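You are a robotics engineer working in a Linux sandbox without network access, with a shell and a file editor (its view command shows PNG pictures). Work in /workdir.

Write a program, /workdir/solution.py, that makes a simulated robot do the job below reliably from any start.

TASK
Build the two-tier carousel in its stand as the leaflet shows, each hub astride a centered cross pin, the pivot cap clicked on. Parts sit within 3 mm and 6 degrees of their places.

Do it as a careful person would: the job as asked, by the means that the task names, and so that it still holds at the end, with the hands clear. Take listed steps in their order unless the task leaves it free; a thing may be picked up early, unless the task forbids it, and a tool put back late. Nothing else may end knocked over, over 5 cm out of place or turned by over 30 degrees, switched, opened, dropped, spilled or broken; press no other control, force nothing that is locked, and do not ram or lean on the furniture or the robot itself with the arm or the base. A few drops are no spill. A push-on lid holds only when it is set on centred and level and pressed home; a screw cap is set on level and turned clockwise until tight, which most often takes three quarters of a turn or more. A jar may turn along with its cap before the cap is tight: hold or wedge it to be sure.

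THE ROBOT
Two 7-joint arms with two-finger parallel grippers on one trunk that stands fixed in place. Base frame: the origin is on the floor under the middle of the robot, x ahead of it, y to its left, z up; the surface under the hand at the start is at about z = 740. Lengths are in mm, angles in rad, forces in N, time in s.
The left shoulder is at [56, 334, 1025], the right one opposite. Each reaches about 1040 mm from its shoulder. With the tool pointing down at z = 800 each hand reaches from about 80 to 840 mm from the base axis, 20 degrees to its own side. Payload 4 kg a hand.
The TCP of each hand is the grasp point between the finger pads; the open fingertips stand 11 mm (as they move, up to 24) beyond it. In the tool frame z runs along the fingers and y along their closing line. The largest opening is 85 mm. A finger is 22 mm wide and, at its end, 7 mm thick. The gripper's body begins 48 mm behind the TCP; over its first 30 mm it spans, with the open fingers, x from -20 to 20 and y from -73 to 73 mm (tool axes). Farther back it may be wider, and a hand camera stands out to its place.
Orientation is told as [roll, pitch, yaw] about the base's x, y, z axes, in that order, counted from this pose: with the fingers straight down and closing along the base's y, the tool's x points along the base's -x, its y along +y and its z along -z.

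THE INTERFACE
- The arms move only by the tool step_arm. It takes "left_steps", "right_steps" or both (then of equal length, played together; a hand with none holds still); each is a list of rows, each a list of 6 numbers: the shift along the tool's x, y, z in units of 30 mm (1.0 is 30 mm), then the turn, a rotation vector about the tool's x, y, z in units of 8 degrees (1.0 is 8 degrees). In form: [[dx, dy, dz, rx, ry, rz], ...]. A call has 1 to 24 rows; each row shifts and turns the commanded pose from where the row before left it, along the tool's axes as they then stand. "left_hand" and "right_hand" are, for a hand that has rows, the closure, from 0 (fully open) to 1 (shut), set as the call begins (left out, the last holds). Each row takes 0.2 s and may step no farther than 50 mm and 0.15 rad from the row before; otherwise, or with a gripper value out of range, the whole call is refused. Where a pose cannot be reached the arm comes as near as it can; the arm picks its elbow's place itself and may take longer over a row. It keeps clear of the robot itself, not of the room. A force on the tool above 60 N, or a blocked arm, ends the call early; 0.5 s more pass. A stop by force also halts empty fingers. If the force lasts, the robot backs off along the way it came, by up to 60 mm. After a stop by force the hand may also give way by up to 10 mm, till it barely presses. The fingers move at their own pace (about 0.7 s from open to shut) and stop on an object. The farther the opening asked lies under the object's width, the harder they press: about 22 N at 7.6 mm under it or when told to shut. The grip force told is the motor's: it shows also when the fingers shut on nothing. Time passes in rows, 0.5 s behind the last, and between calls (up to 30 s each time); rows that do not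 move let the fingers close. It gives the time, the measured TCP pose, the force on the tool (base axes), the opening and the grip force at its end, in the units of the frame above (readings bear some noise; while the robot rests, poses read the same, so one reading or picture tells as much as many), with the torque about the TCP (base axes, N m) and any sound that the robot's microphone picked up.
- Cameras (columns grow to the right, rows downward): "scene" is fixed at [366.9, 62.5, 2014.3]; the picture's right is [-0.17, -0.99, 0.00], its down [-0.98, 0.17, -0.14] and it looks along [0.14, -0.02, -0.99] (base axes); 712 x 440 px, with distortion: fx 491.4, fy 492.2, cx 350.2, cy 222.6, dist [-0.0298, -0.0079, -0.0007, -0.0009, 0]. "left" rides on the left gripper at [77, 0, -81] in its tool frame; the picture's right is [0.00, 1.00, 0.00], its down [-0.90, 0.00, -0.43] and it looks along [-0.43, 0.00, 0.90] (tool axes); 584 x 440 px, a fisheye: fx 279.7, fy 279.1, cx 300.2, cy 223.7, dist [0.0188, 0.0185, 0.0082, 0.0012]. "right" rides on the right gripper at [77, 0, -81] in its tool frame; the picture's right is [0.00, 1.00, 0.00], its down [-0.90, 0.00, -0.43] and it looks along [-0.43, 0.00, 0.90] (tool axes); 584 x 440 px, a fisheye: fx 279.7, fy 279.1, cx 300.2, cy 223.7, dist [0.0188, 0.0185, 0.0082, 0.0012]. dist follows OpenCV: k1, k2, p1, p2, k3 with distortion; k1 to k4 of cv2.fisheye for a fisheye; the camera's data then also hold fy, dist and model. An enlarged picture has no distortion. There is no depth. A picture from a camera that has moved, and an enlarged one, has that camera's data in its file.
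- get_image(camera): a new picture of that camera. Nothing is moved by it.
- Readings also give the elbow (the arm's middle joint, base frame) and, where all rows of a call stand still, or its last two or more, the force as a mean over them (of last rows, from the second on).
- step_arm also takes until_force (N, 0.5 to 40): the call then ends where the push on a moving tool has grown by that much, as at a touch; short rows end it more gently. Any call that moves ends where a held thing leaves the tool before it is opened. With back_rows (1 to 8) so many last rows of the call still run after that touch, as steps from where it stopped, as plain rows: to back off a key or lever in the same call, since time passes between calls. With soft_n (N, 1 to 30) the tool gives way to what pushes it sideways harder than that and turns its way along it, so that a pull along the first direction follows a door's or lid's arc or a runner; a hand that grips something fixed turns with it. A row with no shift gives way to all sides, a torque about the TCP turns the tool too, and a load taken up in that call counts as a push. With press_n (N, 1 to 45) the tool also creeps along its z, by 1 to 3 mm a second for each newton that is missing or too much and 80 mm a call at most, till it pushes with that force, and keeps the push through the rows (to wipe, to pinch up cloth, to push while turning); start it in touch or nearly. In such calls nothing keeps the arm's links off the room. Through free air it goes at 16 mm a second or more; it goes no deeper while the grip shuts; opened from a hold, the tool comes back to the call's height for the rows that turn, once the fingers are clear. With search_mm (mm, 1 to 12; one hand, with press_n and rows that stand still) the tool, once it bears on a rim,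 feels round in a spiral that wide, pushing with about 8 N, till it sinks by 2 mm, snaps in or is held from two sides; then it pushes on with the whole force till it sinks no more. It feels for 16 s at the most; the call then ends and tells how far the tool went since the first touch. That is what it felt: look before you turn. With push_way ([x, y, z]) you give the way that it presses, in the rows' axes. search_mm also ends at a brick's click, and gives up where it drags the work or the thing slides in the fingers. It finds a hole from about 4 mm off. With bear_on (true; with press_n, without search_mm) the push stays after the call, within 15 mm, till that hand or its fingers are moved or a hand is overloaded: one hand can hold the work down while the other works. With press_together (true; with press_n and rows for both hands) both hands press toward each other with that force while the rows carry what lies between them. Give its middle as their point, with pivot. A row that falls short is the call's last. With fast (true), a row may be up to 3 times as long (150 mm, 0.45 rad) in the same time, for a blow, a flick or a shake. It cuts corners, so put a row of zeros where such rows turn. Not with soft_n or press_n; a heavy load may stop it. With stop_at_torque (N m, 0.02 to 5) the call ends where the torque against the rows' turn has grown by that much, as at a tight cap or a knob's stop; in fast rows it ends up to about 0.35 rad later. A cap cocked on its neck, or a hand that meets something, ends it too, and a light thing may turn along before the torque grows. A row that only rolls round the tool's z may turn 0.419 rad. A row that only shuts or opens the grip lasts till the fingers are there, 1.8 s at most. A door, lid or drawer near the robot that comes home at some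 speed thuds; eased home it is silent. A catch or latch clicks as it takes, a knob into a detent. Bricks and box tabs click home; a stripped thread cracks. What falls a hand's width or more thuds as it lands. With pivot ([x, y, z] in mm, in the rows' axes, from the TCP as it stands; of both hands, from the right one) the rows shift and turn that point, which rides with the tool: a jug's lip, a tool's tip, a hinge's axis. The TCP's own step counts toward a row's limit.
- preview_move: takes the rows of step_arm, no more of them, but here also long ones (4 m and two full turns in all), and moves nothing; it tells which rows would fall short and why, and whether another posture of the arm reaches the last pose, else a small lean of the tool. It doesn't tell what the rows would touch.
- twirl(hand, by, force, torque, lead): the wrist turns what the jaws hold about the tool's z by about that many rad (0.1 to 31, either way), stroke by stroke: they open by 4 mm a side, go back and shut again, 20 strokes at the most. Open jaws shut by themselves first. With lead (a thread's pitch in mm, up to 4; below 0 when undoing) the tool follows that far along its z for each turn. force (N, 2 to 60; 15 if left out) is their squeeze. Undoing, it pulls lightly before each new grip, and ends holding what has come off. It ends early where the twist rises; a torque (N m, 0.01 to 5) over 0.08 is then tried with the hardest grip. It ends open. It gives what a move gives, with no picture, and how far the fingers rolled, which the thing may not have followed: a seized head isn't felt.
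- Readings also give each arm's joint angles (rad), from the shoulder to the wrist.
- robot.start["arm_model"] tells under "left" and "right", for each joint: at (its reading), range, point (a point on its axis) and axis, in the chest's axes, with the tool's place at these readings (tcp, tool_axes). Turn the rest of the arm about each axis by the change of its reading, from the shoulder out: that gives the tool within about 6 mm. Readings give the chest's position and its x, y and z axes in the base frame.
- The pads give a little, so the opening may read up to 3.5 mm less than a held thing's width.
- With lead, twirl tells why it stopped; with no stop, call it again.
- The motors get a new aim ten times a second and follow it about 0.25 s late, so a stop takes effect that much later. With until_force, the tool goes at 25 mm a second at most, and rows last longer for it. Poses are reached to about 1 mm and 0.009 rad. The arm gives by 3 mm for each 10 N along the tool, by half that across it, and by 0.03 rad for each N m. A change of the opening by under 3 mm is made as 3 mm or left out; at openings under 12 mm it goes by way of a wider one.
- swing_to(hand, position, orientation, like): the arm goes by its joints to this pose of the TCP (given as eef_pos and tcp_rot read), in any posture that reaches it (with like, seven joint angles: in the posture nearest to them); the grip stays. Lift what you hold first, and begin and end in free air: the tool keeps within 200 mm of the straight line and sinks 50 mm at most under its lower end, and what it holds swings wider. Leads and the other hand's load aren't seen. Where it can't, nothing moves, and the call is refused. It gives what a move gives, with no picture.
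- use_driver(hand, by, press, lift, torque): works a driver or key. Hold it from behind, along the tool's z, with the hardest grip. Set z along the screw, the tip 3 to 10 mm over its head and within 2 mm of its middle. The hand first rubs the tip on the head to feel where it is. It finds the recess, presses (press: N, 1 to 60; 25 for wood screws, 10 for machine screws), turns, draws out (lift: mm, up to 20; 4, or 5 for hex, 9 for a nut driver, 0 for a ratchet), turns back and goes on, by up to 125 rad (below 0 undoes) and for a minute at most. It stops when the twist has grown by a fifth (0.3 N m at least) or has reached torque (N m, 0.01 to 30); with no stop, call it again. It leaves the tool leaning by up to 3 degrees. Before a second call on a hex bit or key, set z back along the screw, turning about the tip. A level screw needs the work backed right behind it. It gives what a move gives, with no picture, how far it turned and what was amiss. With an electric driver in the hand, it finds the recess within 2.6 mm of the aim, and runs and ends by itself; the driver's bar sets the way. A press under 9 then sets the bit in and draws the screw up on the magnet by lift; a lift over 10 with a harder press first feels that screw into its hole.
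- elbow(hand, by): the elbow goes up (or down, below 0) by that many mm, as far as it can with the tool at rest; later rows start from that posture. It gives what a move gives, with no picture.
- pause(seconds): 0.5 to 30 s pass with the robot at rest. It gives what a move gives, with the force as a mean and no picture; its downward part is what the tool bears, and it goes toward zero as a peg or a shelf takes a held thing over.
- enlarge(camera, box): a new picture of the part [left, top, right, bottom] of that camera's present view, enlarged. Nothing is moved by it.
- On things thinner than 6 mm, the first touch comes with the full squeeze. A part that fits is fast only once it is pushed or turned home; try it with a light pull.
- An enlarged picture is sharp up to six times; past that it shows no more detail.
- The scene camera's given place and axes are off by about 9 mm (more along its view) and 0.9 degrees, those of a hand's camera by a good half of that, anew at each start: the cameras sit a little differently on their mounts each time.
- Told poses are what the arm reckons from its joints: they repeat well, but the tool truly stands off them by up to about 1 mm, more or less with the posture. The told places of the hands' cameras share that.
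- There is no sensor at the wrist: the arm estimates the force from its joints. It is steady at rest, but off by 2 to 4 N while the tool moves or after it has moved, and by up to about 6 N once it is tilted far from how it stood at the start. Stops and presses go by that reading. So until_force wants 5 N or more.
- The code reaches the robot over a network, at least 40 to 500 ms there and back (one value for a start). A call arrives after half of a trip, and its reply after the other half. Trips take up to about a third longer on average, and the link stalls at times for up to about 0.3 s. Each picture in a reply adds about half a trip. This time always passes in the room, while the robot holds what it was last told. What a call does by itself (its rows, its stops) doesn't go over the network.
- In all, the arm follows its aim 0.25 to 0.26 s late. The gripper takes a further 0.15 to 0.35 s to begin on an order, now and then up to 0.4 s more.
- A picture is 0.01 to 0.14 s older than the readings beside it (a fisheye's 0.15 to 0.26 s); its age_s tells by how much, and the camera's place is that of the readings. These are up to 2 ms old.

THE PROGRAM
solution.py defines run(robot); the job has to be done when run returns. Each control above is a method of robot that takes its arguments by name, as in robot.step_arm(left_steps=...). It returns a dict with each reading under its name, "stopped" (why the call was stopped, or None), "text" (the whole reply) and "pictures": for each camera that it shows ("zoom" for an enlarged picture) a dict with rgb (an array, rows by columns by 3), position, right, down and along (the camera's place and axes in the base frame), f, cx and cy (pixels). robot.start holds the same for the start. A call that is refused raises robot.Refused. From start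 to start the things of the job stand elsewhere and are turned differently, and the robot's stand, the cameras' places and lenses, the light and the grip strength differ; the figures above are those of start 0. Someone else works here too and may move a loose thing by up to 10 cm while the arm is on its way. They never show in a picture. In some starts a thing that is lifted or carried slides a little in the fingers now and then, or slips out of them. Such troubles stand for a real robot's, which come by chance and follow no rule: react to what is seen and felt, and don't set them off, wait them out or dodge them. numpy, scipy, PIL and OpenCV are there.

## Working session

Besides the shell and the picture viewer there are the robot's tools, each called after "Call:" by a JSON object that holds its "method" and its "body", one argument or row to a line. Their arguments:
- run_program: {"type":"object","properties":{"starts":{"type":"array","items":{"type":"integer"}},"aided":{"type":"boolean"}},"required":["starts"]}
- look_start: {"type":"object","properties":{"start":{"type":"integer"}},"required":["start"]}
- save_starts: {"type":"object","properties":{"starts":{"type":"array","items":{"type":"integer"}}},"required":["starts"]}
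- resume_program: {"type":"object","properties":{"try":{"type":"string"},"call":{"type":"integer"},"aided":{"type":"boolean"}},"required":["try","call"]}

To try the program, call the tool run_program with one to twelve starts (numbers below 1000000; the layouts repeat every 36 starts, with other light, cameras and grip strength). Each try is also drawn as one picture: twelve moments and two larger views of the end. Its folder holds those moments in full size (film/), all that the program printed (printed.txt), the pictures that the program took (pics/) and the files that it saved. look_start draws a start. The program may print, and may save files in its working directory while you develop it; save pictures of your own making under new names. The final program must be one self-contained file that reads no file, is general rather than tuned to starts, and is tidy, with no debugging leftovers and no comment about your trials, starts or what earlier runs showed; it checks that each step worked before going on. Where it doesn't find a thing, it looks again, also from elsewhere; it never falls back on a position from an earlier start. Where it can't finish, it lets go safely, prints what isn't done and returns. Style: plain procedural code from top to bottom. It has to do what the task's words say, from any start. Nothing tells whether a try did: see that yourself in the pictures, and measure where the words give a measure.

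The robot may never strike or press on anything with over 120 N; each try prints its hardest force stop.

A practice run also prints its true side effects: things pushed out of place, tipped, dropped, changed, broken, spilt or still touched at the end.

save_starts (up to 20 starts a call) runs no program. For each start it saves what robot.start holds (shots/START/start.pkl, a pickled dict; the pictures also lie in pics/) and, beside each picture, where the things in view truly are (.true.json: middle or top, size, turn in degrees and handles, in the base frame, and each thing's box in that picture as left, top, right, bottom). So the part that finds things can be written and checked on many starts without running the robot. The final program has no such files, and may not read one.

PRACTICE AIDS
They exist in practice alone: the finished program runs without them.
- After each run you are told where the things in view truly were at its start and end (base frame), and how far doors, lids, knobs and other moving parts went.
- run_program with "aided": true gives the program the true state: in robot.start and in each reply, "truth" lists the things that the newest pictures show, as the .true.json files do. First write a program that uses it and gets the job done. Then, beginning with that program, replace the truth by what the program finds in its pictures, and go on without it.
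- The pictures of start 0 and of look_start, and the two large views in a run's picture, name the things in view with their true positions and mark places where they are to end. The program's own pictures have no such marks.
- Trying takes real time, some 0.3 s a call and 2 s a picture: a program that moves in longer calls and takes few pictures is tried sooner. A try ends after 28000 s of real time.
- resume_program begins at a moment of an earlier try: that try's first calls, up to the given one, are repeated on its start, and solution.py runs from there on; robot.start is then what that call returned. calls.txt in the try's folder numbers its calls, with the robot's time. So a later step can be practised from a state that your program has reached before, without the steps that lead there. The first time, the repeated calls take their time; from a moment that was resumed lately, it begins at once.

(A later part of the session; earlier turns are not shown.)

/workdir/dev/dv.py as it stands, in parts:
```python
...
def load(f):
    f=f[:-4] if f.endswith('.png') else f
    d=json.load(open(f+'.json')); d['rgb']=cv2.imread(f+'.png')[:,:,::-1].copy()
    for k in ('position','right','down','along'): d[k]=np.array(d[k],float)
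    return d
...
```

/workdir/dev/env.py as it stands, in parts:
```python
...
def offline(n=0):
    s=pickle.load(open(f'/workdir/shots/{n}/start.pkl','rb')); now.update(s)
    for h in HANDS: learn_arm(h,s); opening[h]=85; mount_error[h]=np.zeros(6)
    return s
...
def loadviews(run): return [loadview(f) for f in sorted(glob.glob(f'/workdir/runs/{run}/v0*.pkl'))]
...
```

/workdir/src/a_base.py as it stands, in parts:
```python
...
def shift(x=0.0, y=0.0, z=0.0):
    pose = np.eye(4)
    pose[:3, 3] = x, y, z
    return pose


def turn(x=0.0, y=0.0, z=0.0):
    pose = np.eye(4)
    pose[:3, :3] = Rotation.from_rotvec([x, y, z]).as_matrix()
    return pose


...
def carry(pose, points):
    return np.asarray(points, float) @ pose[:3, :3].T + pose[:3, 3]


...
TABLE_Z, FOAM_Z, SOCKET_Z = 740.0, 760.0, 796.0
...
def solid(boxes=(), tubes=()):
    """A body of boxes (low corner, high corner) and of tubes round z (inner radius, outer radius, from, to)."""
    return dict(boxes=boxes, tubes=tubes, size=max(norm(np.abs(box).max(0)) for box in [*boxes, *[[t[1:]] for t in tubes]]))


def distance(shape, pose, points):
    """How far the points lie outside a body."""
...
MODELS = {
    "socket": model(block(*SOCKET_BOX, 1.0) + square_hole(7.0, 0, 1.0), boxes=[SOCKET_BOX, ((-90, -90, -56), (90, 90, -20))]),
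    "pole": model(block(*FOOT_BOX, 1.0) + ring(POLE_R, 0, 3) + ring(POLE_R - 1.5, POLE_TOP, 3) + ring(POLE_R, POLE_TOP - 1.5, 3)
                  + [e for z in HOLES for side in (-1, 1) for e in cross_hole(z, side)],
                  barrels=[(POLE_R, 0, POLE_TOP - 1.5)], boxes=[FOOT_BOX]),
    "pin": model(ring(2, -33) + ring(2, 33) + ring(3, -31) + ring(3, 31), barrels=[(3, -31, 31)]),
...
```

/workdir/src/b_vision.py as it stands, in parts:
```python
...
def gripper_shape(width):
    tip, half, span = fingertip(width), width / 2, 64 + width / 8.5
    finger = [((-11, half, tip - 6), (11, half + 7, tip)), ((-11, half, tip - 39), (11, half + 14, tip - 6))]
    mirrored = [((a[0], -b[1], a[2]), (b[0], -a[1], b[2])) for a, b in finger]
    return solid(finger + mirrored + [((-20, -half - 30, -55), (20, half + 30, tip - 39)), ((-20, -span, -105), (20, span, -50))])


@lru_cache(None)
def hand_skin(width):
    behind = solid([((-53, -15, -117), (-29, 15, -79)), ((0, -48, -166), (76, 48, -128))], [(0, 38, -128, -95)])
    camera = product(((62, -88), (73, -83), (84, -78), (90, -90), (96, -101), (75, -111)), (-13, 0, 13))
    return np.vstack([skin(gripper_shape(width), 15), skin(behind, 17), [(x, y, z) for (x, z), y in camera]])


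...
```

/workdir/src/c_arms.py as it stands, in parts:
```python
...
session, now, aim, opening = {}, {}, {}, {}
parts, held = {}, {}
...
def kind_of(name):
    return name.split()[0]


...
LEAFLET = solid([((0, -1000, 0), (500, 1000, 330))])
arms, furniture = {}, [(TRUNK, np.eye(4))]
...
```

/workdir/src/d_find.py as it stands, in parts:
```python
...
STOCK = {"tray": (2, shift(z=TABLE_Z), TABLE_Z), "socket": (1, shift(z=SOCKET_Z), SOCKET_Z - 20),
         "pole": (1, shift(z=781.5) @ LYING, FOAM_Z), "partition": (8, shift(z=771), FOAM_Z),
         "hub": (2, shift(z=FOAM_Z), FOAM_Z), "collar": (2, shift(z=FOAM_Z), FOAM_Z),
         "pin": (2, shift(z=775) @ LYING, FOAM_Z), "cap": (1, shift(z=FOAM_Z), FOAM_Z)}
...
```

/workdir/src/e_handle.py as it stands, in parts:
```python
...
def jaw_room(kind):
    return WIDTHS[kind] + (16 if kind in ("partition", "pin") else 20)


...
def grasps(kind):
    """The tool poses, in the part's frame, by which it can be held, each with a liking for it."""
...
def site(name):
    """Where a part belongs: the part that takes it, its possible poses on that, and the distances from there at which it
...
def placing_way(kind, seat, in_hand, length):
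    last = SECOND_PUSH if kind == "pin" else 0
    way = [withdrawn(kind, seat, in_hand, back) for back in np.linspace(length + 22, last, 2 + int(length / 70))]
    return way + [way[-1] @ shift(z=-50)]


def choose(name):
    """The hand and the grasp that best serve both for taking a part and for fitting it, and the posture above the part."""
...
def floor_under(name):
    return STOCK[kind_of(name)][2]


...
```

```bash
cd /workdir && cat src/e_handle.py dev/r_a.py dev/log.py dev/env.py dev/fits.py dev/build.py; cat /tmp/t.py
```

```text
# ---------------------------------------------------------------- handling the parts

LEAN = math.radians(42)
WIDTHS = dict(pole=19.0, pin=6.0, hub=30.0, tray=61.4, partition=5.0, collar=32.0, cap=27.0)
ALONG_PIN = np.array([[0, 1, 0, 0], [0, 0, 1, 0], [1, 0, 0, 0], [0, 0, 0, 1.0]])
HOVER, FIRST_PUSH, SECOND_PUSH = 55.0, 21.0, 21.5
FOCUS = dict(socket=((0, 0, -5), 45), pole=((0, 0, 15), 85), pin=((0, 0, 0), 48), hub=((0, 0, 18), 48), tray=((0, 0, 12), 65),
             partition=((0, 0, 10), 80), collar=((0, 0, 9), 45), cap=((0, 0, 15), 35))


def jaw_room(kind):
    return WIDTHS[kind] + (16 if kind in ("partition", "pin") else 20)


def spins(count):
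    return [turn(z=2 * math.pi * k / count) for k in range(count)]


def grasps(kind):
    """The tool poses, in the part's frame, by which it can be held, each with a liking for it."""
    def pinch(x, z, tilt=LEAN):
        return shift(x, 0, z) @ lean(tilt) @ shift(-11 * np.sign(tilt), 0, -fingertip(WIDTHS[kind]))

    if kind == "pole":
        return [(turn(z=roll - QUARTER) @ pinch(-3.6, 95, tilt), 1 - abs(roll))
                for roll in (0, 0.2, -0.2, 0.4, -0.4) for tilt in (0.785, 0.68)]
    if kind == "pin":
        return [(end @ turn(z=roll) @ ALONG_PIN @ pinch(-7, -8.5), 1 - abs(roll))
                for end in (np.eye(4), turn(y=math.pi)) for roll in (0, 0.2, -0.2, 0.35, -0.35)]
    if kind == "partition":
        return [(spin @ pinch(x - 5 * np.sign(tilt), 5, tilt), (1 - abs(x) / 100) * (1 - 0.3 * abs(tilt)))
                for spin in spins(2) for x in (0, 25, -25) for tilt in (0, 0.25, -0.25, 0.5, -0.5, 0.72, -0.72)]
    count, x, z = dict(hub=(4, -0.2, 17.5), tray=(4, -1.3, 5.4), collar=(24, 0, 5.2), cap=(24, 0, 2.7))[kind]
    return [(spin @ pinch(x, z), 1.0) for spin in spins(count)]


def site(name):
    """Where a part belongs: the part that takes it, its possible poses on that, and the distances from there at which it
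    meets that part and at which it has to be fed in."""
    kind, number = kind_of(name), int((name.split() + [1])[1]) - 1
    hole = HOLES[number // 4 if kind == "partition" else number]
    if kind == "pole":
        return "socket", spins(4), FOOT, FOOT
    if kind == "pin":
        rolls = (0, 0.35, -0.35, 0.7, -0.7)
        ends = [shift(z=hole) @ spin @ turn(x=roll) @ inv(ALONG_PIN) @ end for spin in spins(2) for roll in rolls
                for end in (np.eye(4), turn(y=math.pi))]
        return "pole", ends, FIRST_PUSH + SECOND_PUSH, FIRST_PUSH + SECOND_PUSH
    if kind == "partition":
        slot = turn(z=(0, 2, 1, 3)[number % 4] * QUARTER) @ shift(SLOT_R, 0, TRAY_FLOOR + 25)
        return "tray %d" % (number // 4 + 1), [slot @ spin for spin in spins(2)], TRAY_TOP - TRAY_FLOOR, TRAY_TOP - TRAY_FLOOR
    if kind == "tray":
        hub = inv(parts["pole"]) @ parts["hub %d" % (number + 1)]
        seat = shift(*carry(hub, (0, 0, HUB_FLANGE))) @ turn(z=heading(hub))
        return "pole", [seat @ spin for spin in spins(4)], POLE_TOP - seat[2, 3], HUB_TOP - HUB_FLANGE
    height, count = dict(hub=(hole - 3.2, 2), collar=(hole - 3.2 + HUB_FLANGE + TRAY_FLOOR + 50, 24), cap=(POLE_TOP - 7, 24))[kind]
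    return "pole", [shift(z=height) @ spin for spin in spins(count)], POLE_TOP - height, POLE_TOP - height


def withdrawn(kind, seat, in_hand, back):
    """The tool's pose while the part that it holds is still that far from its seat."""
    away = np.sign(inv(in_hand)[2, 3]) if kind == "pin" else 1
    return seat @ shift(z=away * back) @ inv(in_hand)


def placing_way(kind, seat, in_hand, length):
    last = SECOND_PUSH if kind == "pin" else 0
    way = [withdrawn(kind, seat, in_hand, back) for back in np.linspace(length + 22, last, 2 + int(length / 70))]
    return way + [way[-1] @ shift(z=-50)]


def choose(name):
    """The hand and the grasp that best serve both for taking a part and for fitting it, and the posture above the part."""
    kind, (base, seats, length, _) = kind_of(name), site(name)
    options, best = grasps(kind), (0, None, None, None)
    for hand in HANDS:
        ways = [[shift(z=HOVER) @ parts[name] @ grasp, parts[name] @ grasp] for grasp, _ in options]
        q, ease = postures(hand, ways, jaw_room(kind), (name,), floor_under(name))
        ease *= [liking for _, liking in options]
        able = [k for k in np.argsort(-ease)[:max(3, 90 // len(seats))] if ease[k] > 0]
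        if able:
            ways = [placing_way(kind, parts[base] @ seat, inv(options[k][0]), length) for k in able for seat in seats]
            both = ease[able] * postures(hand, ways, jaw_room(kind), (name,))[1].reshape(len(able), -1).max(1)
            both *= 1.0 if hand == session.get("hand") else 0.7
            if both.max() > best[0]:
                k = able[both.argmax()]
                best = (both.max(), hand, options[k][0], q[k])
    if not best[0]:
        raise Trouble("neither hand can take the %s to its place" % name)
    return best[1:]


def floor_under(name):
    return STOCK[kind_of(name)][2]


def measure(name, views, spread, basis=None):
    """Refits a part to the views, and returns its support. A fit with little support is not taken over."""
    others = [(kind_of(other), pose) for other, pose in parts.items()
              if other != name and distance(MODELS[kind_of(other)], pose, carry(views[0]["tool"], (40, 0, -20))) < 150]
    pose, support = fit(kind_of(name), parts[name], views, spread, basis, others)
    if support > 0.25:
        parts[name] = pose
    return support


def measure_load(hand, views):
    """Refits the held part in the hand, and returns its support."""
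    name, in_hand = held[hand]
    views = [dict(view, tool=np.eye(4), floor=-1000, load=[]) for view in views]
    pad = shift(z=fingertip(WIDTHS[kind_of(name)]) - 10)
    pose, support = fit(kind_of(name), in_hand, views, [2, 0.4, 2, 0.008, 0.03, 0.008], pad)
    if support > 0.25:
        held[hand] = (name, pose)
    return support


def stereo(hand, point, radius, floor=0.0, base=30.0):
    """Two pictures of a point, from left and right of where the tool is."""
    middle, views = aim[hand], []
    for side in (base, -base):
        move(hand, middle @ shift(y=side))
        views.append(look(hand, point, radius, floor))
    return views


def focus(name):
    point, radius = FOCUS[kind_of(name)]
    return carry(parts[name], point), radius


def fetch(name):
    """Picks a part up, and returns the hand that holds it."""
    kind = kind_of(name)
    hand, grasp, posture = choose(name)
    session["hand"] = hand
    park(other_hand(hand))
    if abs(opening[hand] - jaw_room(kind)) > 1:
        grip(hand, jaw_room(kind))
    travel(hand, shift(z=HOVER) @ parts[name] @ grasp, posture)
    upright = shift(*focus(name)[0])
    tilt = 0.04 if kind in ("partition", "pole") else 0.004
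    if measure(name, stereo(hand, *focus(name), floor_under(name)), [3, 3, 1, tilt, tilt, 0.04], upright) < 0.25:
        raise Trouble("the %s is not where it was" % name)
    move(hand, shift(z=HOVER - 10) @ parts[name] @ grasp)
    if move(hand, shift(z=3) @ parts[name] @ grasp, 5, until_force=8):
        raise Trouble("the fingers met something at the %s" % name)
    settle(hand, parts[name] @ grasp, within=0.6)
    if measure(name, [look(hand, *focus(name), floor_under(name))], [0.7, 0.7, 0.5, 0.004, 0.004, 0.005], upright) < 0.25:
        raise Trouble("the %s is not between the fingers" % name)
    offset = gap(tool(hand), parts[name] @ grasp)
    grip(hand, max(0.0, WIDTHS[kind] - 10))
    if not -4.5 < now[hand + "_width"] - WIDTHS[kind] < 1.5:
        raise Trouble("the fingers missed the %s" % name)
    opening[hand] = WIDTHS[kind]
    held[hand] = (name, shift(offset[0], 0, offset[2]) @ inv(grasp))
    del parts[name]
    if move(hand, shift(z=25) @ aim[hand], 4, until_force=15) or move(hand, shift(z=HOVER) @ aim[hand], 15):
        raise Trouble("the %s did not come up freely" % name)
    return hand


def feed(hand, goal, pace, force):
    """Moves on till the goal or a touch, and returns how far short of the goal the tool is."""
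    way = unit(goal[:3, 3] - aim[hand][:3, 3])
    move(hand, goal, pace, until_force=force)
    return way @ (goal[:3, 3] - tool(hand)[:3, 3])


def release(hand):
    name, in_hand = held.pop(hand)
    parts[name] = tool(hand) @ in_hand
    grip(hand, jaw_room(kind_of(name)))


POLE_PLAY, TRAY_PLAY = [1.0, 1.0, 0.5, 0.01, 0.01, 0.04], [2, 2, 1.5, 0.02, 0.02, 0.03]


def mount(hand):
    """Takes the held part to its place, lines it up by sight, feeds it in and lets it go."""
    name = held[hand][0]
    kind, (base, seats, length, mouth) = kind_of(name), site(name)
    ways = [placing_way(kind, parts[base] @ seat, held[hand][1], length) for seat in seats]
    chosen = begin(hand, ways)
    seat = seats[[way is chosen for way in ways].index(True)]

    def at(back):
        return withdrawn(kind, parts[base] @ seat, held[hand][1], back)

    point = carry(at(length + 10) @ held[hand][1], (0, 0, dict(pole=0, pin=0, partition=-10, tray=15).get(kind, 5)))
    views = stereo(hand, point, dict(pole=75, partition=120, tray=65).get(kind, 50))
    measure_load(hand, views)
    if kind != "tray":
        measure(base, views, dict(socket=[3, 3, 1, 0.003, 0.003, 0.03], pole=POLE_PLAY, tray=TRAY_PLAY)[kind_of(base)])
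    move(hand, at(length + 12))
    if mouth < length:
        feed(hand, at(mouth + 12), 5, 10)
    tip = carry(inv(at(0)), carry(parts[base] @ seat, (0, 0, -FOOT if kind == "pole" else 0)))
    settle(hand, at(mouth + 2.5), tip)
    short = feed(hand, at(mouth - 5), 1.2, 7)
    if short > 1.5:
        raise Trouble("the %s did not go in" % name)
    last = SECOND_PUSH if kind == "pin" else 0
    if mouth - 5 > last + 8:
        short = feed(hand, at(last + 8), 5, 10)
    short = feed(hand, at(last + (1 if kind == "partition" else 0)), 1.5, 7)
    release(hand)
    if kind == "pin":
        way = at_pin = None
    move(hand, aim[hand] @ shift(z=-50))
    measure(name, stereo(hand, *focus(name)), [1.5, 1.5, 2, 0.02, 0.02, 0.03])
    return gap(parts[base] @ seat, parts[name])


def connect(robot):
    now.update(robot.start)
    session.update({"robot": robot, "at rest": True, "lenses": robot.start["pictures"]})
    for hand in HANDS:
        learn_arm(hand, robot.start)
        aim[hand], opening[hand], mount_error[hand] = tool(hand), 85.0, np.zeros(6)
def run(robot):
    connect(robot)
    survey()
    h = fetch("pole"); snapshot("pole_held")
    say("RESULT", mount(h)); snapshot("pole")
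    h = fetch("pin 1"); snapshot("pin1_held")
    say("RESULT", mount(h)); snapshot("pin1")
import pickle as _pickle, time as _time
np.set_printoptions(suppress=True, precision=2, linewidth=170)
_LOG = open("log.txt", "a")
_DEV = dict(n=0, views=0, fits=0)
def say(*a):
    print(*a, file=_LOG, flush=True)
def desc(T):
    return f"{np.round(T[:3,3],2)} rpy {np.round(Rotation.from_matrix(T[:3,:3]).as_euler('xyz',degrees=True),2)}"
_call = call
def call(control, **a):
    r = _call(control, **a); _DEV["n"] += 1
    h = a.get("hand") or a.get("camera") or ("left" if "left_steps" in a else "right" if "right_steps" in a else _DEV.get("h", "right")); _DEV["h"] = h
    o = {k: v for k, v in a.items() if k not in ("hand", "camera", "position", "orientation", "like", h + "_steps", "seconds")}
    if control != "enlarge":
        say(f"  #{_DEV['n']} t{now['time']:.0f} {control[:5]} {h[0]} n{len(a.get(h + '_steps', []))} {o or ''} p{now[h+'_eef_pos']} F{now[h+'_force']} M{now[h+'_moment']} w{now[h+'_width']} q{np.round(joints(h),2)}", r or "", now.get("sound", "") or "")
        if r or "ound" in now["text"] or "search_mm" in a: say("     text:", " | ".join(l for l in now["text"].splitlines() if not l.startswith(("left_", "right_", "chest", "time"))))
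    return r
def pack(v):
    return dict(v, image=cv2.imencode(".png", np.round(np.exp(v["image"]) - 12).astype(np.uint8))[1])
_look = look
def look(*a, **k):
    v = _look(*a, **k); v["id"] = _DEV["n"]
    _pickle.dump(pack(v), open(f"v{v['id']:04d}.pkl", "wb"))
    return v
def snapshot(tag):
    _pickle.dump(dict(n=_DEV["n"], parts=parts, held=held, aim=aim, opening=opening, arms=arms, furniture=furniture, mount_error=mount_error,
                      session={k: v for k, v in session.items() if k != "robot"}), open(f"s_{tag}.pkl", "wb"))
    say("SNAPSHOT", tag, "call", _DEV["n"])
def restore(robot, path):
    s = _pickle.load(open(path, "rb")); _DEV["n"] = s["n"]; now.update(robot.start); session.update(s["session"], robot=robot)
    for k in ("parts", "held", "aim", "opening", "arms", "mount_error"): globals()[k].update(s[k])
    furniture[:] = s["furniture"]
_fit = fit
def fit(kind, guess, views, spread, basis=None, others=()):
    t = _time.time(); pose, support = _fit(kind, guess, views, spread, basis, others)
    if _DEV.get("fitlog", True):
        _DEV["fits"] += 1; ids = [v.get("id") for v in views]; inhand = np.allclose(views[0]["tool"], np.eye(4))
        b = guess if basis is None else basis
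        say(f"   fit{_DEV['fits']} {kind}{' INHAND' if inhand else ''} v{ids} s={support:.2f} d={np.round(gap(b, pose @ inv(guess) @ b) * [1,1,1,57.3,57.3,57.3], 2)} {desc(pose)} {_time.time()-t:.1f}s")
        _pickle.dump(dict(kind=kind, guess=guess, pose=pose, ids=ids, spread=spread, basis=basis, others=others, inhand=inhand, support=support, floor=views[0]["floor"], mount=dict(mount_error)), open(f"f{_DEV['fits']:04d}.pkl", "wb"))
    return pose, support
_survey = survey
def survey():
    _DEV["fitlog"] = False; t = _time.time(); _survey(); _DEV["fitlog"] = True
    say("survey took", round(_time.time() - t), "mount", {h: np.round(m * [1,1,1,57.3,57.3,57.3], 2) for h, m in mount_error.items()})
    for n, p in parts.items(): say("   ", n, desc(p))
    snapshot("survey")
import glob,pickle,time,sys,json
for _f in sorted(glob.glob('/workdir/src/*.py')): exec(compile(open(_f).read(),_f,'exec'))
np.set_printoptions(suppress=True,precision=2,linewidth=170)
def desc(T): return f"{np.round(T[:3,3],2)} rpy {np.round(Rotation.from_matrix(T[:3,:3]).as_euler('xyz',degrees=True),2)}"
def sheet(ims,cols,out='/workdir/dev/m.png'):
    ims=list(ims); h=max(i.shape[0] for i in ims); w=max(i.shape[1] for i in ims)
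    ims=[np.pad(i,((0,h-i.shape[0]),(0,w-i.shape[1]),(0,0))) for i in ims]
    while len(ims)%cols: ims.append(ims[0]*0)
    cv2.imwrite(out,np.vstack([np.hstack(ims[i:i+cols]) for i in range(0,len(ims),cols)]))
def picture(v):
    return np.clip((np.exp(v['image'])-12)*(150/np.percentile(np.exp(v['image']),70)),0,255).astype(np.uint8)[...,::-1].copy()
def overlay(things,v,size=None,text=''):
    im=picture(v)
    for (kind,pose,others),col in zip(things,[(0,0,255),(0,255,0),(255,0,0),(0,255,255)]*9):
        runs=visible_edges(kind,pose,v,others)
        for run in project(v,runs)[0]:
            for p in run[1::4]: cv2.circle(im,tuple(int(round(c*8)) for c in p),9,col,-1,cv2.LINE_AA,3)
    im=im[::-1,::-1].copy()
    im=cv2.resize(im,(size,size),interpolation=cv2.INTER_AREA) if size else im
    cv2.putText(im,text,(3,12),0,0.42,(0,255,255),1)
    return im
def offline(n=0):
    s=pickle.load(open(f'/workdir/shots/{n}/start.pkl','rb')); now.update(s)
    for h in HANDS: learn_arm(h,s); opening[h]=85; mount_error[h]=np.zeros(6)
    return s
def loadview(f):
    v=pickle.load(open(f,'rb')); v.setdefault('load',[]); v['image']=np.log(cv2.imdecode(v['image'],cv2.IMREAD_COLOR).astype(np.float32)+12); return v
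def loadviews(run): return [loadview(f) for f in sorted(glob.glob(f'/workdir/runs/{run}/v0*.pkl'))]
def loadstate(f):
    s=pickle.load(open(f,'rb')); session.update(s['session'])
    for k in ("parts", "held", "aim", "opening", "arms", "mount_error"): globals()[k].clear(); globals()[k].update(s[k])
    furniture[:]=s['furniture']
def loadfit(run,n,also=()):
    f=pickle.load(open(f'/workdir/runs/{run}/f{n:04d}.pkl','rb')); mount_error.update(f['mount'])
    vs=[dict(loadview(f'/workdir/runs/{run}/v{i:04d}.pkl'),floor=f['floor']) for i in f['ids']]
    if f['inhand']: vs=[dict(v,tool=np.eye(4),load=[]) for v in vs]
    f['views']=vs; return f
"""fits.py run size n1 n2 ... : overlays of the logged fits (n.k = only view k)"""
exec(open('/workdir/dev/env.py').read())
run,size=sys.argv[1],int(sys.argv[2]); ims=[]
for a in sys.argv[3:]:
    if a[0]=='v': ims.append(overlay([],loadview(f'/workdir/runs/{run}/v{int(a[1:]):04d}.pkl'),size,a)); continue
    n,_,k=a.partition('.'); f=loadfit(run,int(n))
    for v in (f['views'] if not k else [f['views'][int(k)]]): ims.append(overlay([(f['kind'],f['pose'],f['others'])],v,size,f"fit{n} {f['kind']} v{v['id']} {f['support']:.2f}"))
sheet(ims,min(len(ims),max(1,1760//size)))
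"""build.py [devscript]: concatenates src/*.py (+ dev logging + a dev script) into solution.py"""
import sys,glob
s="\n\n".join(open(f).read().rstrip("\n")+"\n" for f in sorted(glob.glob('/workdir/src/*.py')))
if len(sys.argv)>1:
    s+="\n\n"+open('/workdir/dev/log.py').read()
    for f in sys.argv[1:]:
        if f!='log': s+="\n\n"+open(f).read()
open('/workdir/solution.py','w').write(s)
compile(s,'solution.py','exec')
exec(open('/workdir/dev/env.py').read())
offline(0)
for n in (8,6,13,11):
    views=loadviews(f'010_start{n}'); parts.clear(); t=time.time()
    src=open('/workdir/src/d_find.py').read(); body=src[src.index("    for kind, (count, resting, floor) in STOCK.items():"):]
    exec("if 1:\n"+body)
    print(n,round(time.time()-t),{k:np.round(p[:2,3]).astype(int).tolist() for k,p in parts.items()})
    furniture[1:]=[(LEAFLET, shift(parts['pole'][0,3]+35, 0, TABLE_Z) @ turn(y=0.47))]
    for name in ('pole','pin 1','hub 1','tray 1','partition 1','partition 2','partition 3','partition 4','collar 1','pin 2','hub 2','tray 2','partition 5','partition 6','partition 7','partition 8','collar 2','cap'):
        if name not in parts: continue
        t=time.time()
        try: h,g,q=choose(name); session['hand']=h; print('   ',name,h,q,'%.1fs'%(time.time()-t))
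        except Trouble as e: print('   ',e)
        b,seats,_,_=site(name); parts[name]=parts[b]@seats[0]
```

View /workdir/start0/pics/000_scene.png

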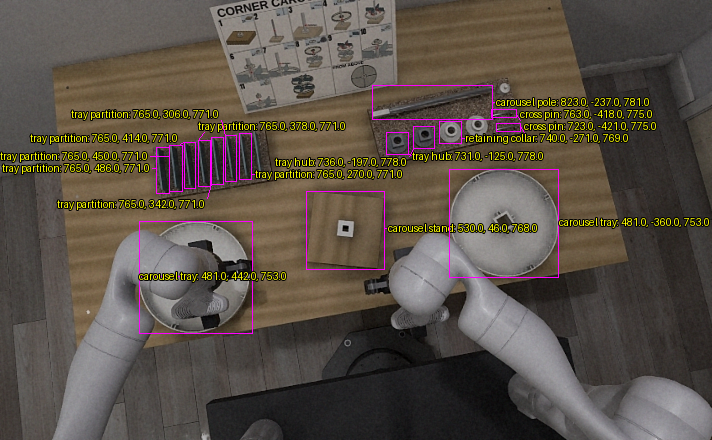

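```bash
cd /workdir && cat > /tmp/t0.py <<'EOF'
exec(open('/workdir/dev/env.py').read())
offline(0)
out={}
for n in (8,6,11,2,16):
    views=loadviews(f'010_start{n}'); parts.clear(); t=time.time()
    src=open('/workdir/src/d_find.py').read(); body=src[src.index("    for kind, (count, resting, floor) in STOCK.items():"):]
    exec("if 1:\n"+body)
    print(n,round(time.time()-t),{k:np.round(p[:2,3]).astype(int).tolist() for k,p in parts.items()})
    out[n]=dict(parts)
pickle.dump(out,open('/tmp/layouts.pkl','wb'))
EOF
python3 /tmp/t0.py
cat > /tmp/t1.py <<'EOF'
exec(open('/workdir/dev/env.py').read())
offline(0)
L=pickle.load(open('/tmp/layouts.pkl','rb'))
parts.update(L[8])
def near(pose,width,skip,floor):
    pts=carry(pose,hand_skin(width)); r={'floor':(pts[:,2]-floor).min()}
    for n,p in parts.items():
        if n not in skip: r[n]=distance(MODELS[kind_of(n)],p,pts).min()
    for i,(s,p) in enumerate(furniture): r['furn%d'%i]=distance(s,p,pts).min()
    k=min(r,key=r.get); return k,round(r[k],1)
furniture[1:]=[(LEAFLET, shift(parts['pole'][0,3]+35, 0, TABLE_Z) @ turn(y=0.47))]
for name in ('pole','pin 1','hub 1','tray 1','partition 1','partition 2','partition 3','partition 4','collar 1','pin 2','hub 2','tray 2'):
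    kind=kind_of(name); b,seats,length,_=site(name)
    if kind in('hub','tray','collar'):
        for g,_ in grasps(kind)[::max(1,len(grasps(kind))//4)]:
            print(name,'pick',near(parts[name]@g,jaw_room(kind),(name,),floor_under(name)),'place',[near(w,jaw_room(kind),(name,),FOAM_Z) for w in placing_way(kind,parts[b]@seats[0],inv(g),length)])
    parts[name]=parts[b]@seats[0]
EOF
python3 /tmp/t1.py
```

```text
8 23 {'tray 1': [341, 207], 'tray 2': [358, -422], 'socket': [331, -158], 'pole': [664, -324], 'partition 1': [620, 293], 'partition 2': [618, 257], 'partition 3': [617, 221], 'partition 4': [615, 184], 'partition 5': [608, 152], 'partition 6': [614, 113], 'partition 7': [612, 77], 'partition 8': [613, 41], 'hub 1': [580, -321], 'hub 2': [577, -396], 'collar 1': [575, -470], 'collar 2': [571, -543], 'pin 1': [545, -616], 'pin 2': [585, -618], 'cap': [649, -641]}
6 22 {'tray 1': [514, 455], 'tray 2': [500, -366], 'socket': [514, -1], 'pole': [840, -92], 'partition 1': [779, 483], 'partition 2': [780, 447], 'partition 3': [780, 411], 'partition 4': [780, 375], 'partition 5': [781, 339], 'partition 6': [780, 303], 'partition 7': [781, 267], 'partition 8': [781, 231], 'hub 1': [757, -99], 'hub 2': [757, -171], 'collar 1': [757, -243], 'collar 2': [757, -314], 'pin 1': [732, -386], 'pin 2': [771, -385], 'cap': [834, -409]}
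11 25 {'tray 1': [416, 328], 'tray 2': [441, -404], 'pole': [774, -202], 'partition 1': [748, 384], 'partition 2': [742, 348], 'partition 3': [738, 311], 'partition 4': [733, 275], 'partition 5': [728, 239], 'partition 6': [722, 202], 'partition 7': [719, 171], 'partition 8': [714, 135], 'hub 1': [705, -197], 'hub 2': [702, -353], 'collar 1': [701, -274], 'collar 2': [698, -419], 'pin 1': [673, -492], 'pin 2': [716, -493], 'cap': [774, -516]}
2 29 {'tray 1': [338, 279], 'socket': [359, -92], 'pole': [687, -262], 'partition 1': [615, 342], 'partition 2': [617, 302], 'partition 3': [618, 263], 'partition 4': [622, 228], 'partition 5': [617, 194], 'partition 6': [617, 158], 'partition 7': [620, 120], 'partition 8': [623, 90], 'hub 1': [601, -254], 'hub 2': [594, -328], 'collar 1': [588, -398], 'collar 2': [581, -471], 'pin 1': [555, -538], 'cap': [652, -577]}
16 24 {'tray 1': [528, 420], 'tray 2': [491, -305], 'socket': [441, 56], 'pole': [840, -103], 'partition 1': [771, 431], 'partition 2': [771, 396], 'partition 3': [772, 361], 'partition 4': [772, 325], 'partition 5': [772, 290], 'partition 6': [770, 249], 'partition 7': [774, 210], 'partition 8': [775, 179], 'hub 1': [756, -97], 'hub 2': [751, -169], 'collar 1': [746, -242], 'collar 2': [740, -314], 'pin 1': [710, -389], 'pin 2': [755, -392], 'cap': [813, -419]}
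hub 1 pick ('hub 2', np.float64(8.3)) place [('pole', np.float64(43.2)), ('pole', np.float64(15.5)), ('pole', np.float64(-4.3)), ('pole', np.float64(-4.3)), ('pole', np.float64(-4.3)), ('pole', np.float64(22.1))]
hub 1 pick ('hub 2', np.float64(16.4)) place [('pole', np.float64(43.2)), ('pole', np.float64(15.5)), ('pole', np.float64(-4.3)), ('pole', np.float64(-4.3)), ('pole', np.float64(-4.3)), ('pole', np.float64(22.1))]
hub 1 pick ('furn1', np.float64(8.5)) place [('pole', np.float64(43.2)), ('pole', np.float64(15.5)), ('pole', np.float64(-4.3)), ('pole', np.float64(-4.3)), ('pole', np.float64(-4.3)), ('pole', np.float64(22.1))]
hub 1 pick ('floor', np.float64(19.5)) place [('pole', np.float64(43.2)), ('pole', np.float64(15.5)), ('pole', np.float64(-4.3)), ('pole', np.float64(-4.3)), ('pole', np.float64(-4.3)), ('pole', np.float64(22.1))]
tray 1 pick ('floor', np.float64(8.3)) place [('pole', np.float64(33.0)), ('pole', np.float64(11.5)), ('pole', np.float64(-1.4)), ('pole', np.float64(-1.4)), ('pole', np.float64(-1.4)), ('hub 1', np.float64(26.7))]
tray 1 pick ('floor', np.float64(8.1)) place [('pole', np.float64(33.0)), ('pole', np.float64(11.5)), ('pole', np.float64(-1.4)), ('pole', np.float64(-1.4)), ('pole', np.float64(-1.4)), ('hub 1', np.float64(26.7))]
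tray 1 pick ('floor', np.float64(8.3)) place [('pole', np.float64(33.0)), ('pole', np.float64(11.5)), ('pole', np.float64(-1.4)), ('pole', np.float64(-1.4)), ('pole', np.float64(-1.4)), ('hub 1', np.float64(26.7))]
tray 1 pick ('floor', np.float64(8.1)) place [('pole', np.float64(33.0)), ('pole', np.float64(11.5)), ('pole', np.float64(-1.4)), ('pole', np.float64(-1.4)), ('pole', np.float64(-1.4)), ('hub 1', np.float64(26.7))]
collar 1 pick ('floor', np.float64(7.1)) place [('pole', np.float64(31.0)), ('pole', np.float64(6.4)), ('pole', np.float64(-4.4)), ('pole', np.float64(-4.4)), ('pole', np.float64(22.8))]
collar 1 pick ('hub 2', np.float64(3.3)) place [('pole', np.float64(31.0)), ('pole', np.float64(6.4)), ('pole', np.float64(-4.4)), ('pole', np.float64(-4.4)), ('pole', np.float64(22.8))]
collar 1 pick ('hub 2', np.float64(-4.5)) place [('pole', np.float64(31.0)), ('pole', np.float64(6.4)), ('pole', np.float64(-4.4)), ('pole', np.float64(-4.4)), ('pole', np.float64(22.8))]
collar 1 pick ('floor', np.float64(7.1)) place [('pole', np.float64(31.0)), ('pole', np.float64(6.4)), ('pole', np.float64(-4.4)), ('pole', np.float64(-4.4)), ('pole', np.float64(22.8))]
hub 2 pick ('floor', np.float64(19.3)) place [('pole', np.float64(43.2)), ('pole', np.float64(15.6)), ('pole', np.float64(-4.3)), ('pole', np.float64(22.1))]
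hub 2 pick ('floor', np.float64(19.3)) place [('pole', np.float64(43.2)), ('pole', np.float64(15.6)), ('pole', np.float64(-4.3)), ('pole', np.float64(22.1))]
hub 2 pick ('furn1', np.float64(10.9)) place [('pole', np.float64(43.2)), ('pole', np.float64(15.6)), ('pole', np.float64(-4.3)), ('pole', np.float64(22.1))]
hub 2 pick ('floor', np.float64(19.3)) place [('pole', np.float64(43.2)), ('pole', np.float64(15.6)), ('pole', np.float64(-4.3)), ('pole', np.float64(22.1))]
tray 2 pick ('floor', np.float64(8.1)) place [('pole', np.float64(33.0)), ('pole', np.float64(18.4)), ('pole', np.float64(-1.4)), ('hub 2', np.float64(26.7))]
tray 2 pick ('tray 1', np.float64(0.2)) place [('pole', np.float64(33.0)), ('pole', np.float64(18.4)), ('pole', np.float64(-1.4)), ('hub 2', np.float64(26.7))]
tray 2 pick ('floor', np.float64(8.1)) place [('pole', np.float64(33.0)), ('pole', np.float64(18.4)), ('pole', np.float64(-1.4)), ('hub 2', np.float64(26.7))]
tray 2 pick ('floor', np.float64(7.9)) place [('pole', np.float64(33.0)), ('pole', np.float64(18.4)), ('pole', np.float64(-1.4)), ('hub 2', np.float64(26.7))]
```

```bash
cd /workdir && python3 - <<'EOF'
p='src/b_vision.py'; s=open(p).read()
old=s[s.index("    finger = [((-11, half, tip - 6)"):s.index("@lru_cache(None)")]
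new='''    finger = [((-11, half, tip - 6), (11, half + 7, tip)), ((-11, half, tip - 39), (11, half + 14, tip - 6)),
              ((-20, half, -55), (20, half + 30, tip - 39))]
    mirrored = [((a[0], -b[1], a[2]), (b[0], -a[1], b[2])) for a, b in finger]
    return solid(finger + mirrored + [((-20, -span, -105), (20, span, -50))])


'''
s=s.replace(old,new); open(p,'w').write(s)
EOF
cat > /tmp/t.py <<'EOF'
exec(open('/workdir/dev/env.py').read())
offline(0)
L=pickle.load(open('/tmp/layouts.pkl','rb'))
for n in (8,6,16):
    parts.clear(); parts.update(L[n]); print(n)
    furniture[1:]=[(LEAFLET, shift(parts['pole'][0,3]+35, 0, TABLE_Z) @ turn(y=0.47))]
    for name in ('pole','pin 1','hub 1','tray 1','partition 1','partition 2','partition 3','partition 4','collar 1','pin 2','hub 2','tray 2','partition 5','partition 6','partition 7','partition 8','collar 2','cap'):
        if name not in parts: continue
        t=time.time()
        try: h,g,q=choose(name); session['hand']=h; print('   ',name,h,q,'%.1fs'%(time.time()-t))
        except Trouble as e: print('   ',e)
        b,seats,_,_=site(name); parts[name]=parts[b]@seats[0]
EOF
python3 /tmp/t.py
```

```text
8
    pole right [-0.62  1.2  -0.33  0.77 -0.4   1.54  2.06] 0.3s
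    pin 1 right [-0.05  0.8   0.13  1.65  0.9   0.86  0.99] 1.0s
    hub 1 left [ 0.68  1.16 -0.05  0.76 -0.7   0.85 -1.87] 0.2s
    tray 1 left [0.83 0.8  0.04 1.81 0.39 1.2  0.33] 0.3s
    partition 1 left [ 0.07  0.77  0.01  1.35 -0.01  1.03 -0.02] 1.4s
    partition 2 left [ 0.13  0.77  0.01  1.34 -0.01  1.03 -0.09] 1.4s
    partition 3 left [ 0.2   0.78  0.01  1.32 -0.01  1.04 -0.15] 1.8s
    partition 4 left [ 0.26  0.79  0.02  1.29 -0.01  1.06 -0.21] 1.7s
    collar 1 right [0.22 0.82 0.12 1.62 0.81 0.97 0.92] 0.9s
    pin 2 right [-0.05  0.85  0.13  1.51  0.85  0.91  1.08] 1.0s
    hub 2 right [-0.91  0.86 -1.07  2.28 -0.84 -0.72 -1.9 ] 0.1s
    tray 2 right [-0.19  0.87  0.01  1.59  0.09  1.4   0.1 ] 0.2s
    partition 5 right [ 0.84  1.07  0.13  0.72  0.08  1.18 -0.85] 1.8s
    partition 6 right [ 0.73  1.   -0.06  0.88  0.26  1.09  2.26] 1.6s
    partition 7 right [ 0.68  0.93 -0.07  1.03  0.27  1.01  2.27] 1.9s
    partition 8 right [ 0.55  1.04 -0.12  0.78  0.1   1.33  2.47] 1.5s
    collar 2 right [0.08 0.8  0.13 1.65 0.89 0.87 0.97] 0.8s
    cap right [-0.12  0.85  0.16  1.55  1.03  0.59  1.27] 0.7s
6
    pole right [-0.27  1.3  -0.48  0.64 -0.44  1.08  2.09] 0.1s
    pin 1 right [0.28 1.21 0.14 0.68 0.59 1.46 1.23] 0.6s
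    hub 1 left [0.88 1.07 0.38 1.   0.3  0.57 2.15] 0.1s
    tray 1 left [0.3  0.74 0.16 1.95 1.03 0.74 0.69] 0.3s
    partition 1 left [-0.25  0.95 -0.02  0.98 -0.05  0.96  0.26] 0.7s
    partition 2 left [-0.24  0.85 -0.06  1.31 -0.11  0.49  0.28] 0.9s
    partition 3 left [-0.17  0.84 -0.04  1.34 -0.07  0.47  0.2 ] 0.7s
    partition 4 left [ 0.03  1.16  0.44  0.54 -0.41  1.49 -2.95] 0.6s
    collar 1 right [ 0.46  0.94  0.81  1.66  1.35 -0.82  1.78] 1.6s
    pin 2 right [0.29 1.19 0.15 0.75 0.64 1.3  1.05] 0.8s
    hub 2 right [-0.11  1.22 -0.1   0.63 -0.65  1.39 -1.36] 0.1s
    tray 2 right [0.41 0.84 0.1  1.66 0.64 1.12 0.66] 0.3s
    partition 5 left [-0.01  0.97  0.01  0.94 -0.02  0.98  0.02] 0.5s
    partition 6 left [ 0.05  0.97  0.02  0.94 -0.01  0.98 -0.04] 0.6s
    partition 7 left [ 0.11  0.98  0.03  0.92  0.    0.99 -0.1 ] 0.6s
    partition 8 left [ 0.16  0.99  0.04  0.89  0.01  1.01 -0.16] 0.6s
    collar 2 right [0.34 0.85 0.16 1.53 1.07 0.46 1.39] 0.7s
    cap right [0.19 1.1  0.12 0.93 0.72 0.88 1.62] 0.7s
16
    pole right [-0.32  1.24 -0.51  0.81 -0.44  0.94  2.1 ] 0.1s
    pin 1 right [0.28 1.18 0.13 0.75 0.58 1.47 1.16] 0.8s
    hub 1 right [ 0.32  0.86 -0.26  1.49  1.41  0.51  1.48] 0.1s
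    tray 1 left [0.31 0.84 0.11 1.66 0.73 1.04 0.75] 0.2s
    partition 1 left [-0.17  0.9  -0.01  1.09 -0.04  0.9   0.17] 0.6s
    partition 2 left [-0.11  0.89 -0.    1.11 -0.03  0.89  0.11] 0.8s
    partition 3 left [ 0.09  0.81  0.27  1.41 -0.46  0.47  0.39] 0.9s
    partition 4 left [ 0.01  0.89  0.01  1.12 -0.01  0.88 -0.01] 0.8s
    collar 1 right [0.48 1.19 0.14 0.73 0.61 1.37 1.28] 1.9s
    pin 2 right [0.29 1.17 0.15 0.77 0.63 1.33 1.  ] 0.8s
    hub 2 right [ 0.19  0.81 -0.24  1.62  1.58  0.4   1.37] 0.1s
    tray 2 right [-0.42  0.87 -0.09  1.63 -0.59  1.17 -0.62] 0.3s
    partition 5 left [ 0.07  0.95  0.02  0.98 -0.    0.96 -0.06] 0.6s
    partition 6 left [ 0.14  0.96  0.03  0.97  0.01  0.96 -0.14] 0.7s
    partition 7 left [ 0.2   0.98  0.04  0.91  0.01  1.   -0.2 ] 0.7s
    partition 8 left [ 0.25  1.01  0.05  0.86  0.02  1.03 -0.25] 0.5s
    collar 2 right [0.38 0.87 0.15 1.48 0.97 0.63 1.33] 0.8s
    cap right [0.16 0.99 0.12 1.21 0.84 0.65 1.6 ] 0.8s
```

```bash
cd /workdir && python3 dev/build.py dev/r_a.py && wc -l solution.py
```

```text
1028 solution.py
```

Call:
{"method": "run_program", "body": {
  "starts": [0,8,11,2]
}}

```text
start 0: the program ran to its end; ended at 312 s after 179 calls; force stops 0; side effects: none; picture: runs/011_start0/film.png
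truly, at the start (base frame, mm): carousel stand middle [530.0, 46.0, 768.0], turned 164.0 degrees; carousel pole middle [823.0, -237.0, 781.0], turned 3.0 degrees; cross pin middle [723.0, -421.0, 775.0], turned -87.0 degrees; tray hub middle [731.0, -125.0, 778.0], turned -87.0 degrees; carousel tray middle [481.0, 442.0, 753.0], turned -121.0 degrees; tray partition middle [765.0, 486.0, 771.0], turned 0.0 degrees; tray partition middle [765.0, 450.0, 771.0], turned 0.0 degrees; tray partition middle [765.0, 414.0, 771.0], turned 0.0 degrees; tray partition middle [765.0, 378.0, 771.0], turned 0.0 degrees; retaining collar middle [740.0, -271.0, 769.0], turned -87.0 degrees; cross pin middle [763.0, -418.0, 775.0], turned -87.0 degrees; tray hub middle [736.0, -197.0, 778.0], turned -87.0 degrees; carousel tray middle [481.0, -360.0, 753.0], turned 20.0 degrees; tray partition middle [765.0, 342.0, 771.0], turned 0.0 degrees; tray partition middle [765.0, 306.0, 771.0], turned 0.0 degrees; tray partition middle [765.0, 270.0, 771.0], turned 0.0 degrees
truly, at the end (base frame, mm): carousel stand middle [530.0, 46.0, 768.0], turned 164.0 degrees; carousel pole middle [530.0, 46.0, 913.0], turned 74.0 degrees; cross pin middle [524.0, 25.0, 834.0], turned 74.0 degrees; tray hub middle [731.0, -125.0, 778.0], turned -87.0 degrees; carousel tray middle [481.0, 442.0, 753.0], turned -121.0 degrees; tray partition middle [765.0, 486.0, 771.0], turned 0.0 degrees; tray partition middle [765.0, 450.0, 771.0], turned 0.0 degrees; tray partition middle [765.0, 414.0, 771.0], turned 0.0 degrees; tray partition middle [765.0, 378.0, 771.0], turned 0.0 degrees; retaining collar middle [740.0, -271.0, 769.0], turned -87.0 degrees; cross pin middle [763.0, -418.0, 775.0],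 turned -87.0 degrees; tray hub middle [736.0, -197.0, 778.0], turned -87.0 degrees; carousel tray middle [481.0, -360.0, 753.0], turned 20.0 degrees; tray partition middle [765.0, 342.0, 771.0], turned 0.0 degrees; tray partition middle [765.0, 306.0, 771.0], turned 0.0 degrees; tray partition middle [765.0, 270.0, 771.0], turned 0.0 degrees

start 8: the program ran to its end; ended at 277 s after 177 calls; force stops 0; side effects: none; picture: runs/011_start8/film.png
truly, at the start (base frame, mm): carousel stand middle [333.0, -160.0, 768.0], turned 5.0 degrees; carousel pole middle [657.0, -441.0, 781.0], turned -2.0 degrees; cross pin middle [541.0, -615.0, 775.0], turned -92.0 degrees; tray hub middle [576.0, -321.0, 778.0], turned -92.0 degrees; carousel tray middle [342.0, 200.0, 753.0], turned -170.0 degrees; tray partition middle [621.0, 286.0, 771.0], turned -2.0 degrees; tray partition middle [620.0, 250.0, 771.0], turned -2.0 degrees; tray partition middle [619.0, 214.0, 771.0], turned -2.0 degrees; tray partition middle [617.0, 178.0, 771.0], turned -2.0 degrees; retaining collar middle [571.0, -468.0, 769.0], turned -92.0 degrees; cross pin middle [581.0, -616.0, 775.0], turned -92.0 degrees; tray hub middle [573.0, -394.0, 778.0], turned -92.0 degrees; carousel tray middle [354.0, -420.0, 753.0], turned 87.0 degrees; tray partition middle [616.0, 142.0, 771.0], turned -2.0 degrees; tray partition middle [615.0, 106.0, 771.0], turned -2.0 degrees; tray partition middle [614.0, 70.0, 771.0], turned -2.0 degrees
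truly, at the end (base frame, mm): carousel stand middle [333.0, -160.0, 768.0], turned 5.0 degrees; carousel pole middle [333.0, -160.0, 913.0], turned 5.0 degrees; cross pin middle [354.0, -158.0, 834.0], turned -174.0 degrees; tray hub middle [576.0, -321.0, 778.0], turned -92.0 degrees; carousel tray middle [342.0, 200.0, 753.0], turned -170.0 degrees; tray partition middle [621.0, 286.0, 771.0], turned -2.0 degrees; tray partition middle [620.0, 250.0, 771.0], turned -2.0 degrees; tray partition middle [619.0, 214.0, 771.0], turned -2.0 degrees; tray partition middle [617.0, 178.0, 771.0], turned -2.0 degrees; retaining collar middle [571.0, -468.0, 769.0], turned -92.0 degrees; cross pin middle [581.0, -616.0, 775.0], turned -92.0 degrees; tray hub middle [573.0, -394.0, 778.0], turned -92.0 degrees; carousel tray middle [354.0, -420.0, 753.0], turned 87.0 degrees; tray partition middle [616.0, 142.0, 771.0], turned -2.0 degrees; tray partition middle [615.0, 106.0, 771.0], turned -2.0 degrees; tray partition middle [614.0, 70.0, 771.0], turned -2.0 degrees

start 11: the program ran to its end; ended at 291 s after 178 calls; force stops 0; side effects: none; picture: runs/011_start11/film.png
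truly, at the start (base frame, mm): carousel stand middle [477.0, -11.0, 768.0], turned -19.0 degrees; carousel pole middle [788.0, -320.0, 781.0], turned -2.0 degrees; cross pin middle [673.0, -494.0, 775.0], turned -92.0 degrees; tray hub middle [706.0, -200.0, 778.0], turned -92.0 degrees; carousel tray middle [415.0, 324.0, 753.0], turned -160.0 degrees; tray partition middle [747.0, 383.0, 771.0], turned -7.0 degrees; tray partition middle [742.0, 348.0, 771.0], turned -7.0 degrees; tray partition middle [737.0, 312.0, 771.0], turned -7.0 degrees; tray partition middle [733.0, 276.0, 771.0], turned -7.0 degrees; retaining collar middle [702.0, -347.0, 769.0], turned -92.0 degrees; cross pin middle [713.0, -495.0, 775.0], turned -92.0 degrees; tray hub middle [704.0, -273.0, 778.0], turned -92.0 degrees; carousel tray middle [444.0, -404.0, 753.0], turned -159.0 degrees; tray partition middle [728.0, 240.0, 771.0], turned -7.0 degrees; tray partition middle [724.0, 205.0, 771.0], turned -7.0 degrees; tray partition middle [719.0, 169.0, 771.0], turned -7.0 degrees
truly, at the end (base frame, mm): carousel stand middle [477.0, -11.0, 768.0], turned -19.0 degrees; carousel pole middle [477.0, -11.0, 913.0], turned 71.0 degrees; cross pin middle [469.0, -32.0, 834.0], turned 70.0 degrees; tray hub middle [706.0, -200.0, 778.0], turned -92.0 degrees; carousel tray middle [415.0, 324.0, 753.0], turned -160.0 degrees; tray partition middle [747.0, 383.0, 771.0], turned -7.0 degrees; tray partition middle [742.0, 348.0, 771.0], turned -7.0 degrees; tray partition middle [737.0, 312.0, 771.0], turned -7.0 degrees; tray partition middle [733.0, 276.0, 771.0], turned -7.0 degrees; retaining collar middle [702.0, -347.0, 769.0], turned -92.0 degrees; cross pin middle [713.0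, -495.0, 775.0], turned -92.0 degrees; tray hub middle [704.0, -273.0, 778.0], turned -92.0 degrees; carousel tray middle [444.0, -404.0, 753.0], turned -159.0 degrees; tray partition middle [728.0, 240.0, 771.0], turned -7.0 degrees; tray partition middle [724.0, 205.0, 771.0], turned -7.0 degrees; tray partition middle [719.0, 169.0, 771.0], turned -7.0 degrees

start 2: the program ran to its end; ended at 265 s after 178 calls; force stops 0; side effects: none; picture: runs/011_start2/film.png
truly, at the start (base frame, mm): carousel stand middle [364.0, -95.0, 768.0], turned -41.0 degrees; carousel pole middle [671.0, -375.0, 781.0], turned -5.0 degrees; cross pin middle [545.0, -542.0, 775.0], turned -95.0 degrees; tray hub middle [597.0, -250.0, 778.0], turned -95.0 degrees; carousel tray middle [335.0, 274.0, 753.0], turned 125.0 degrees; tray partition middle [615.0, 336.0, 771.0], turned 0.0 degrees; tray partition middle [615.0, 300.0, 771.0], turned 0.0 degrees; tray partition middle [615.0, 264.0, 771.0], turned 0.0 degrees; tray partition middle [615.0, 228.0, 771.0], turned 0.0 degrees; retaining collar middle [584.0, -397.0, 769.0], turned -95.0 degrees; cross pin middle [585.0, -546.0, 775.0], turned -95.0 degrees; tray hub middle [590.0, -323.0, 778.0], turned -95.0 degrees; carousel tray middle [340.0, -408.0, 753.0], turned -91.0 degrees; tray partition middle [615.0, 192.0, 771.0], turned 0.0 degrees; tray partition middle [615.0, 156.0, 771.0], turned 0.0 degrees; tray partition middle [615.0, 120.0, 771.0], turned 0.0 degrees
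truly, at the end (base frame, mm): carousel stand middle [364.0, -95.0, 768.0], turned -41.0 degrees; carousel pole middle [365.0, -95.0, 913.0], turned 49.0 degrees; cross pin middle [379.0, -80.0, 834.0], turned -132.0 degrees; tray hub middle [597.0, -250.0, 778.0], turned -95.0 degrees; carousel tray middle [335.0, 274.0, 753.0], turned 125.0 degrees; tray partition middle [615.0, 336.0, 771.0], turned 0.0 degrees; tray partition middle [615.0, 300.0, 771.0], turned 0.0 degrees; tray partition middle [615.0, 264.0, 771.0], turned 0.0 degrees; tray partition middle [615.0, 228.0, 771.0], turned 0.0 degrees; retaining collar middle [584.0, -397.0, 769.0], turned -95.0 degrees; cross pin middle [585.0, -546.0, 775.0], turned -95.0 degrees; tray hub middle [590.0, -323.0, 778.0], turned -95.0 degrees; carousel tray middle [340.0, -408.0, 753.0], turned -91.0 degrees; tray partition middle [615.0, 192.0, 771.0], turned 0.0 degrees; tray partition middle [615.0, 156.0, 771.0], turned 0.0 degrees; tray partition middle [615.0, 120.0, 771.0], turned 0.0 degrees
```

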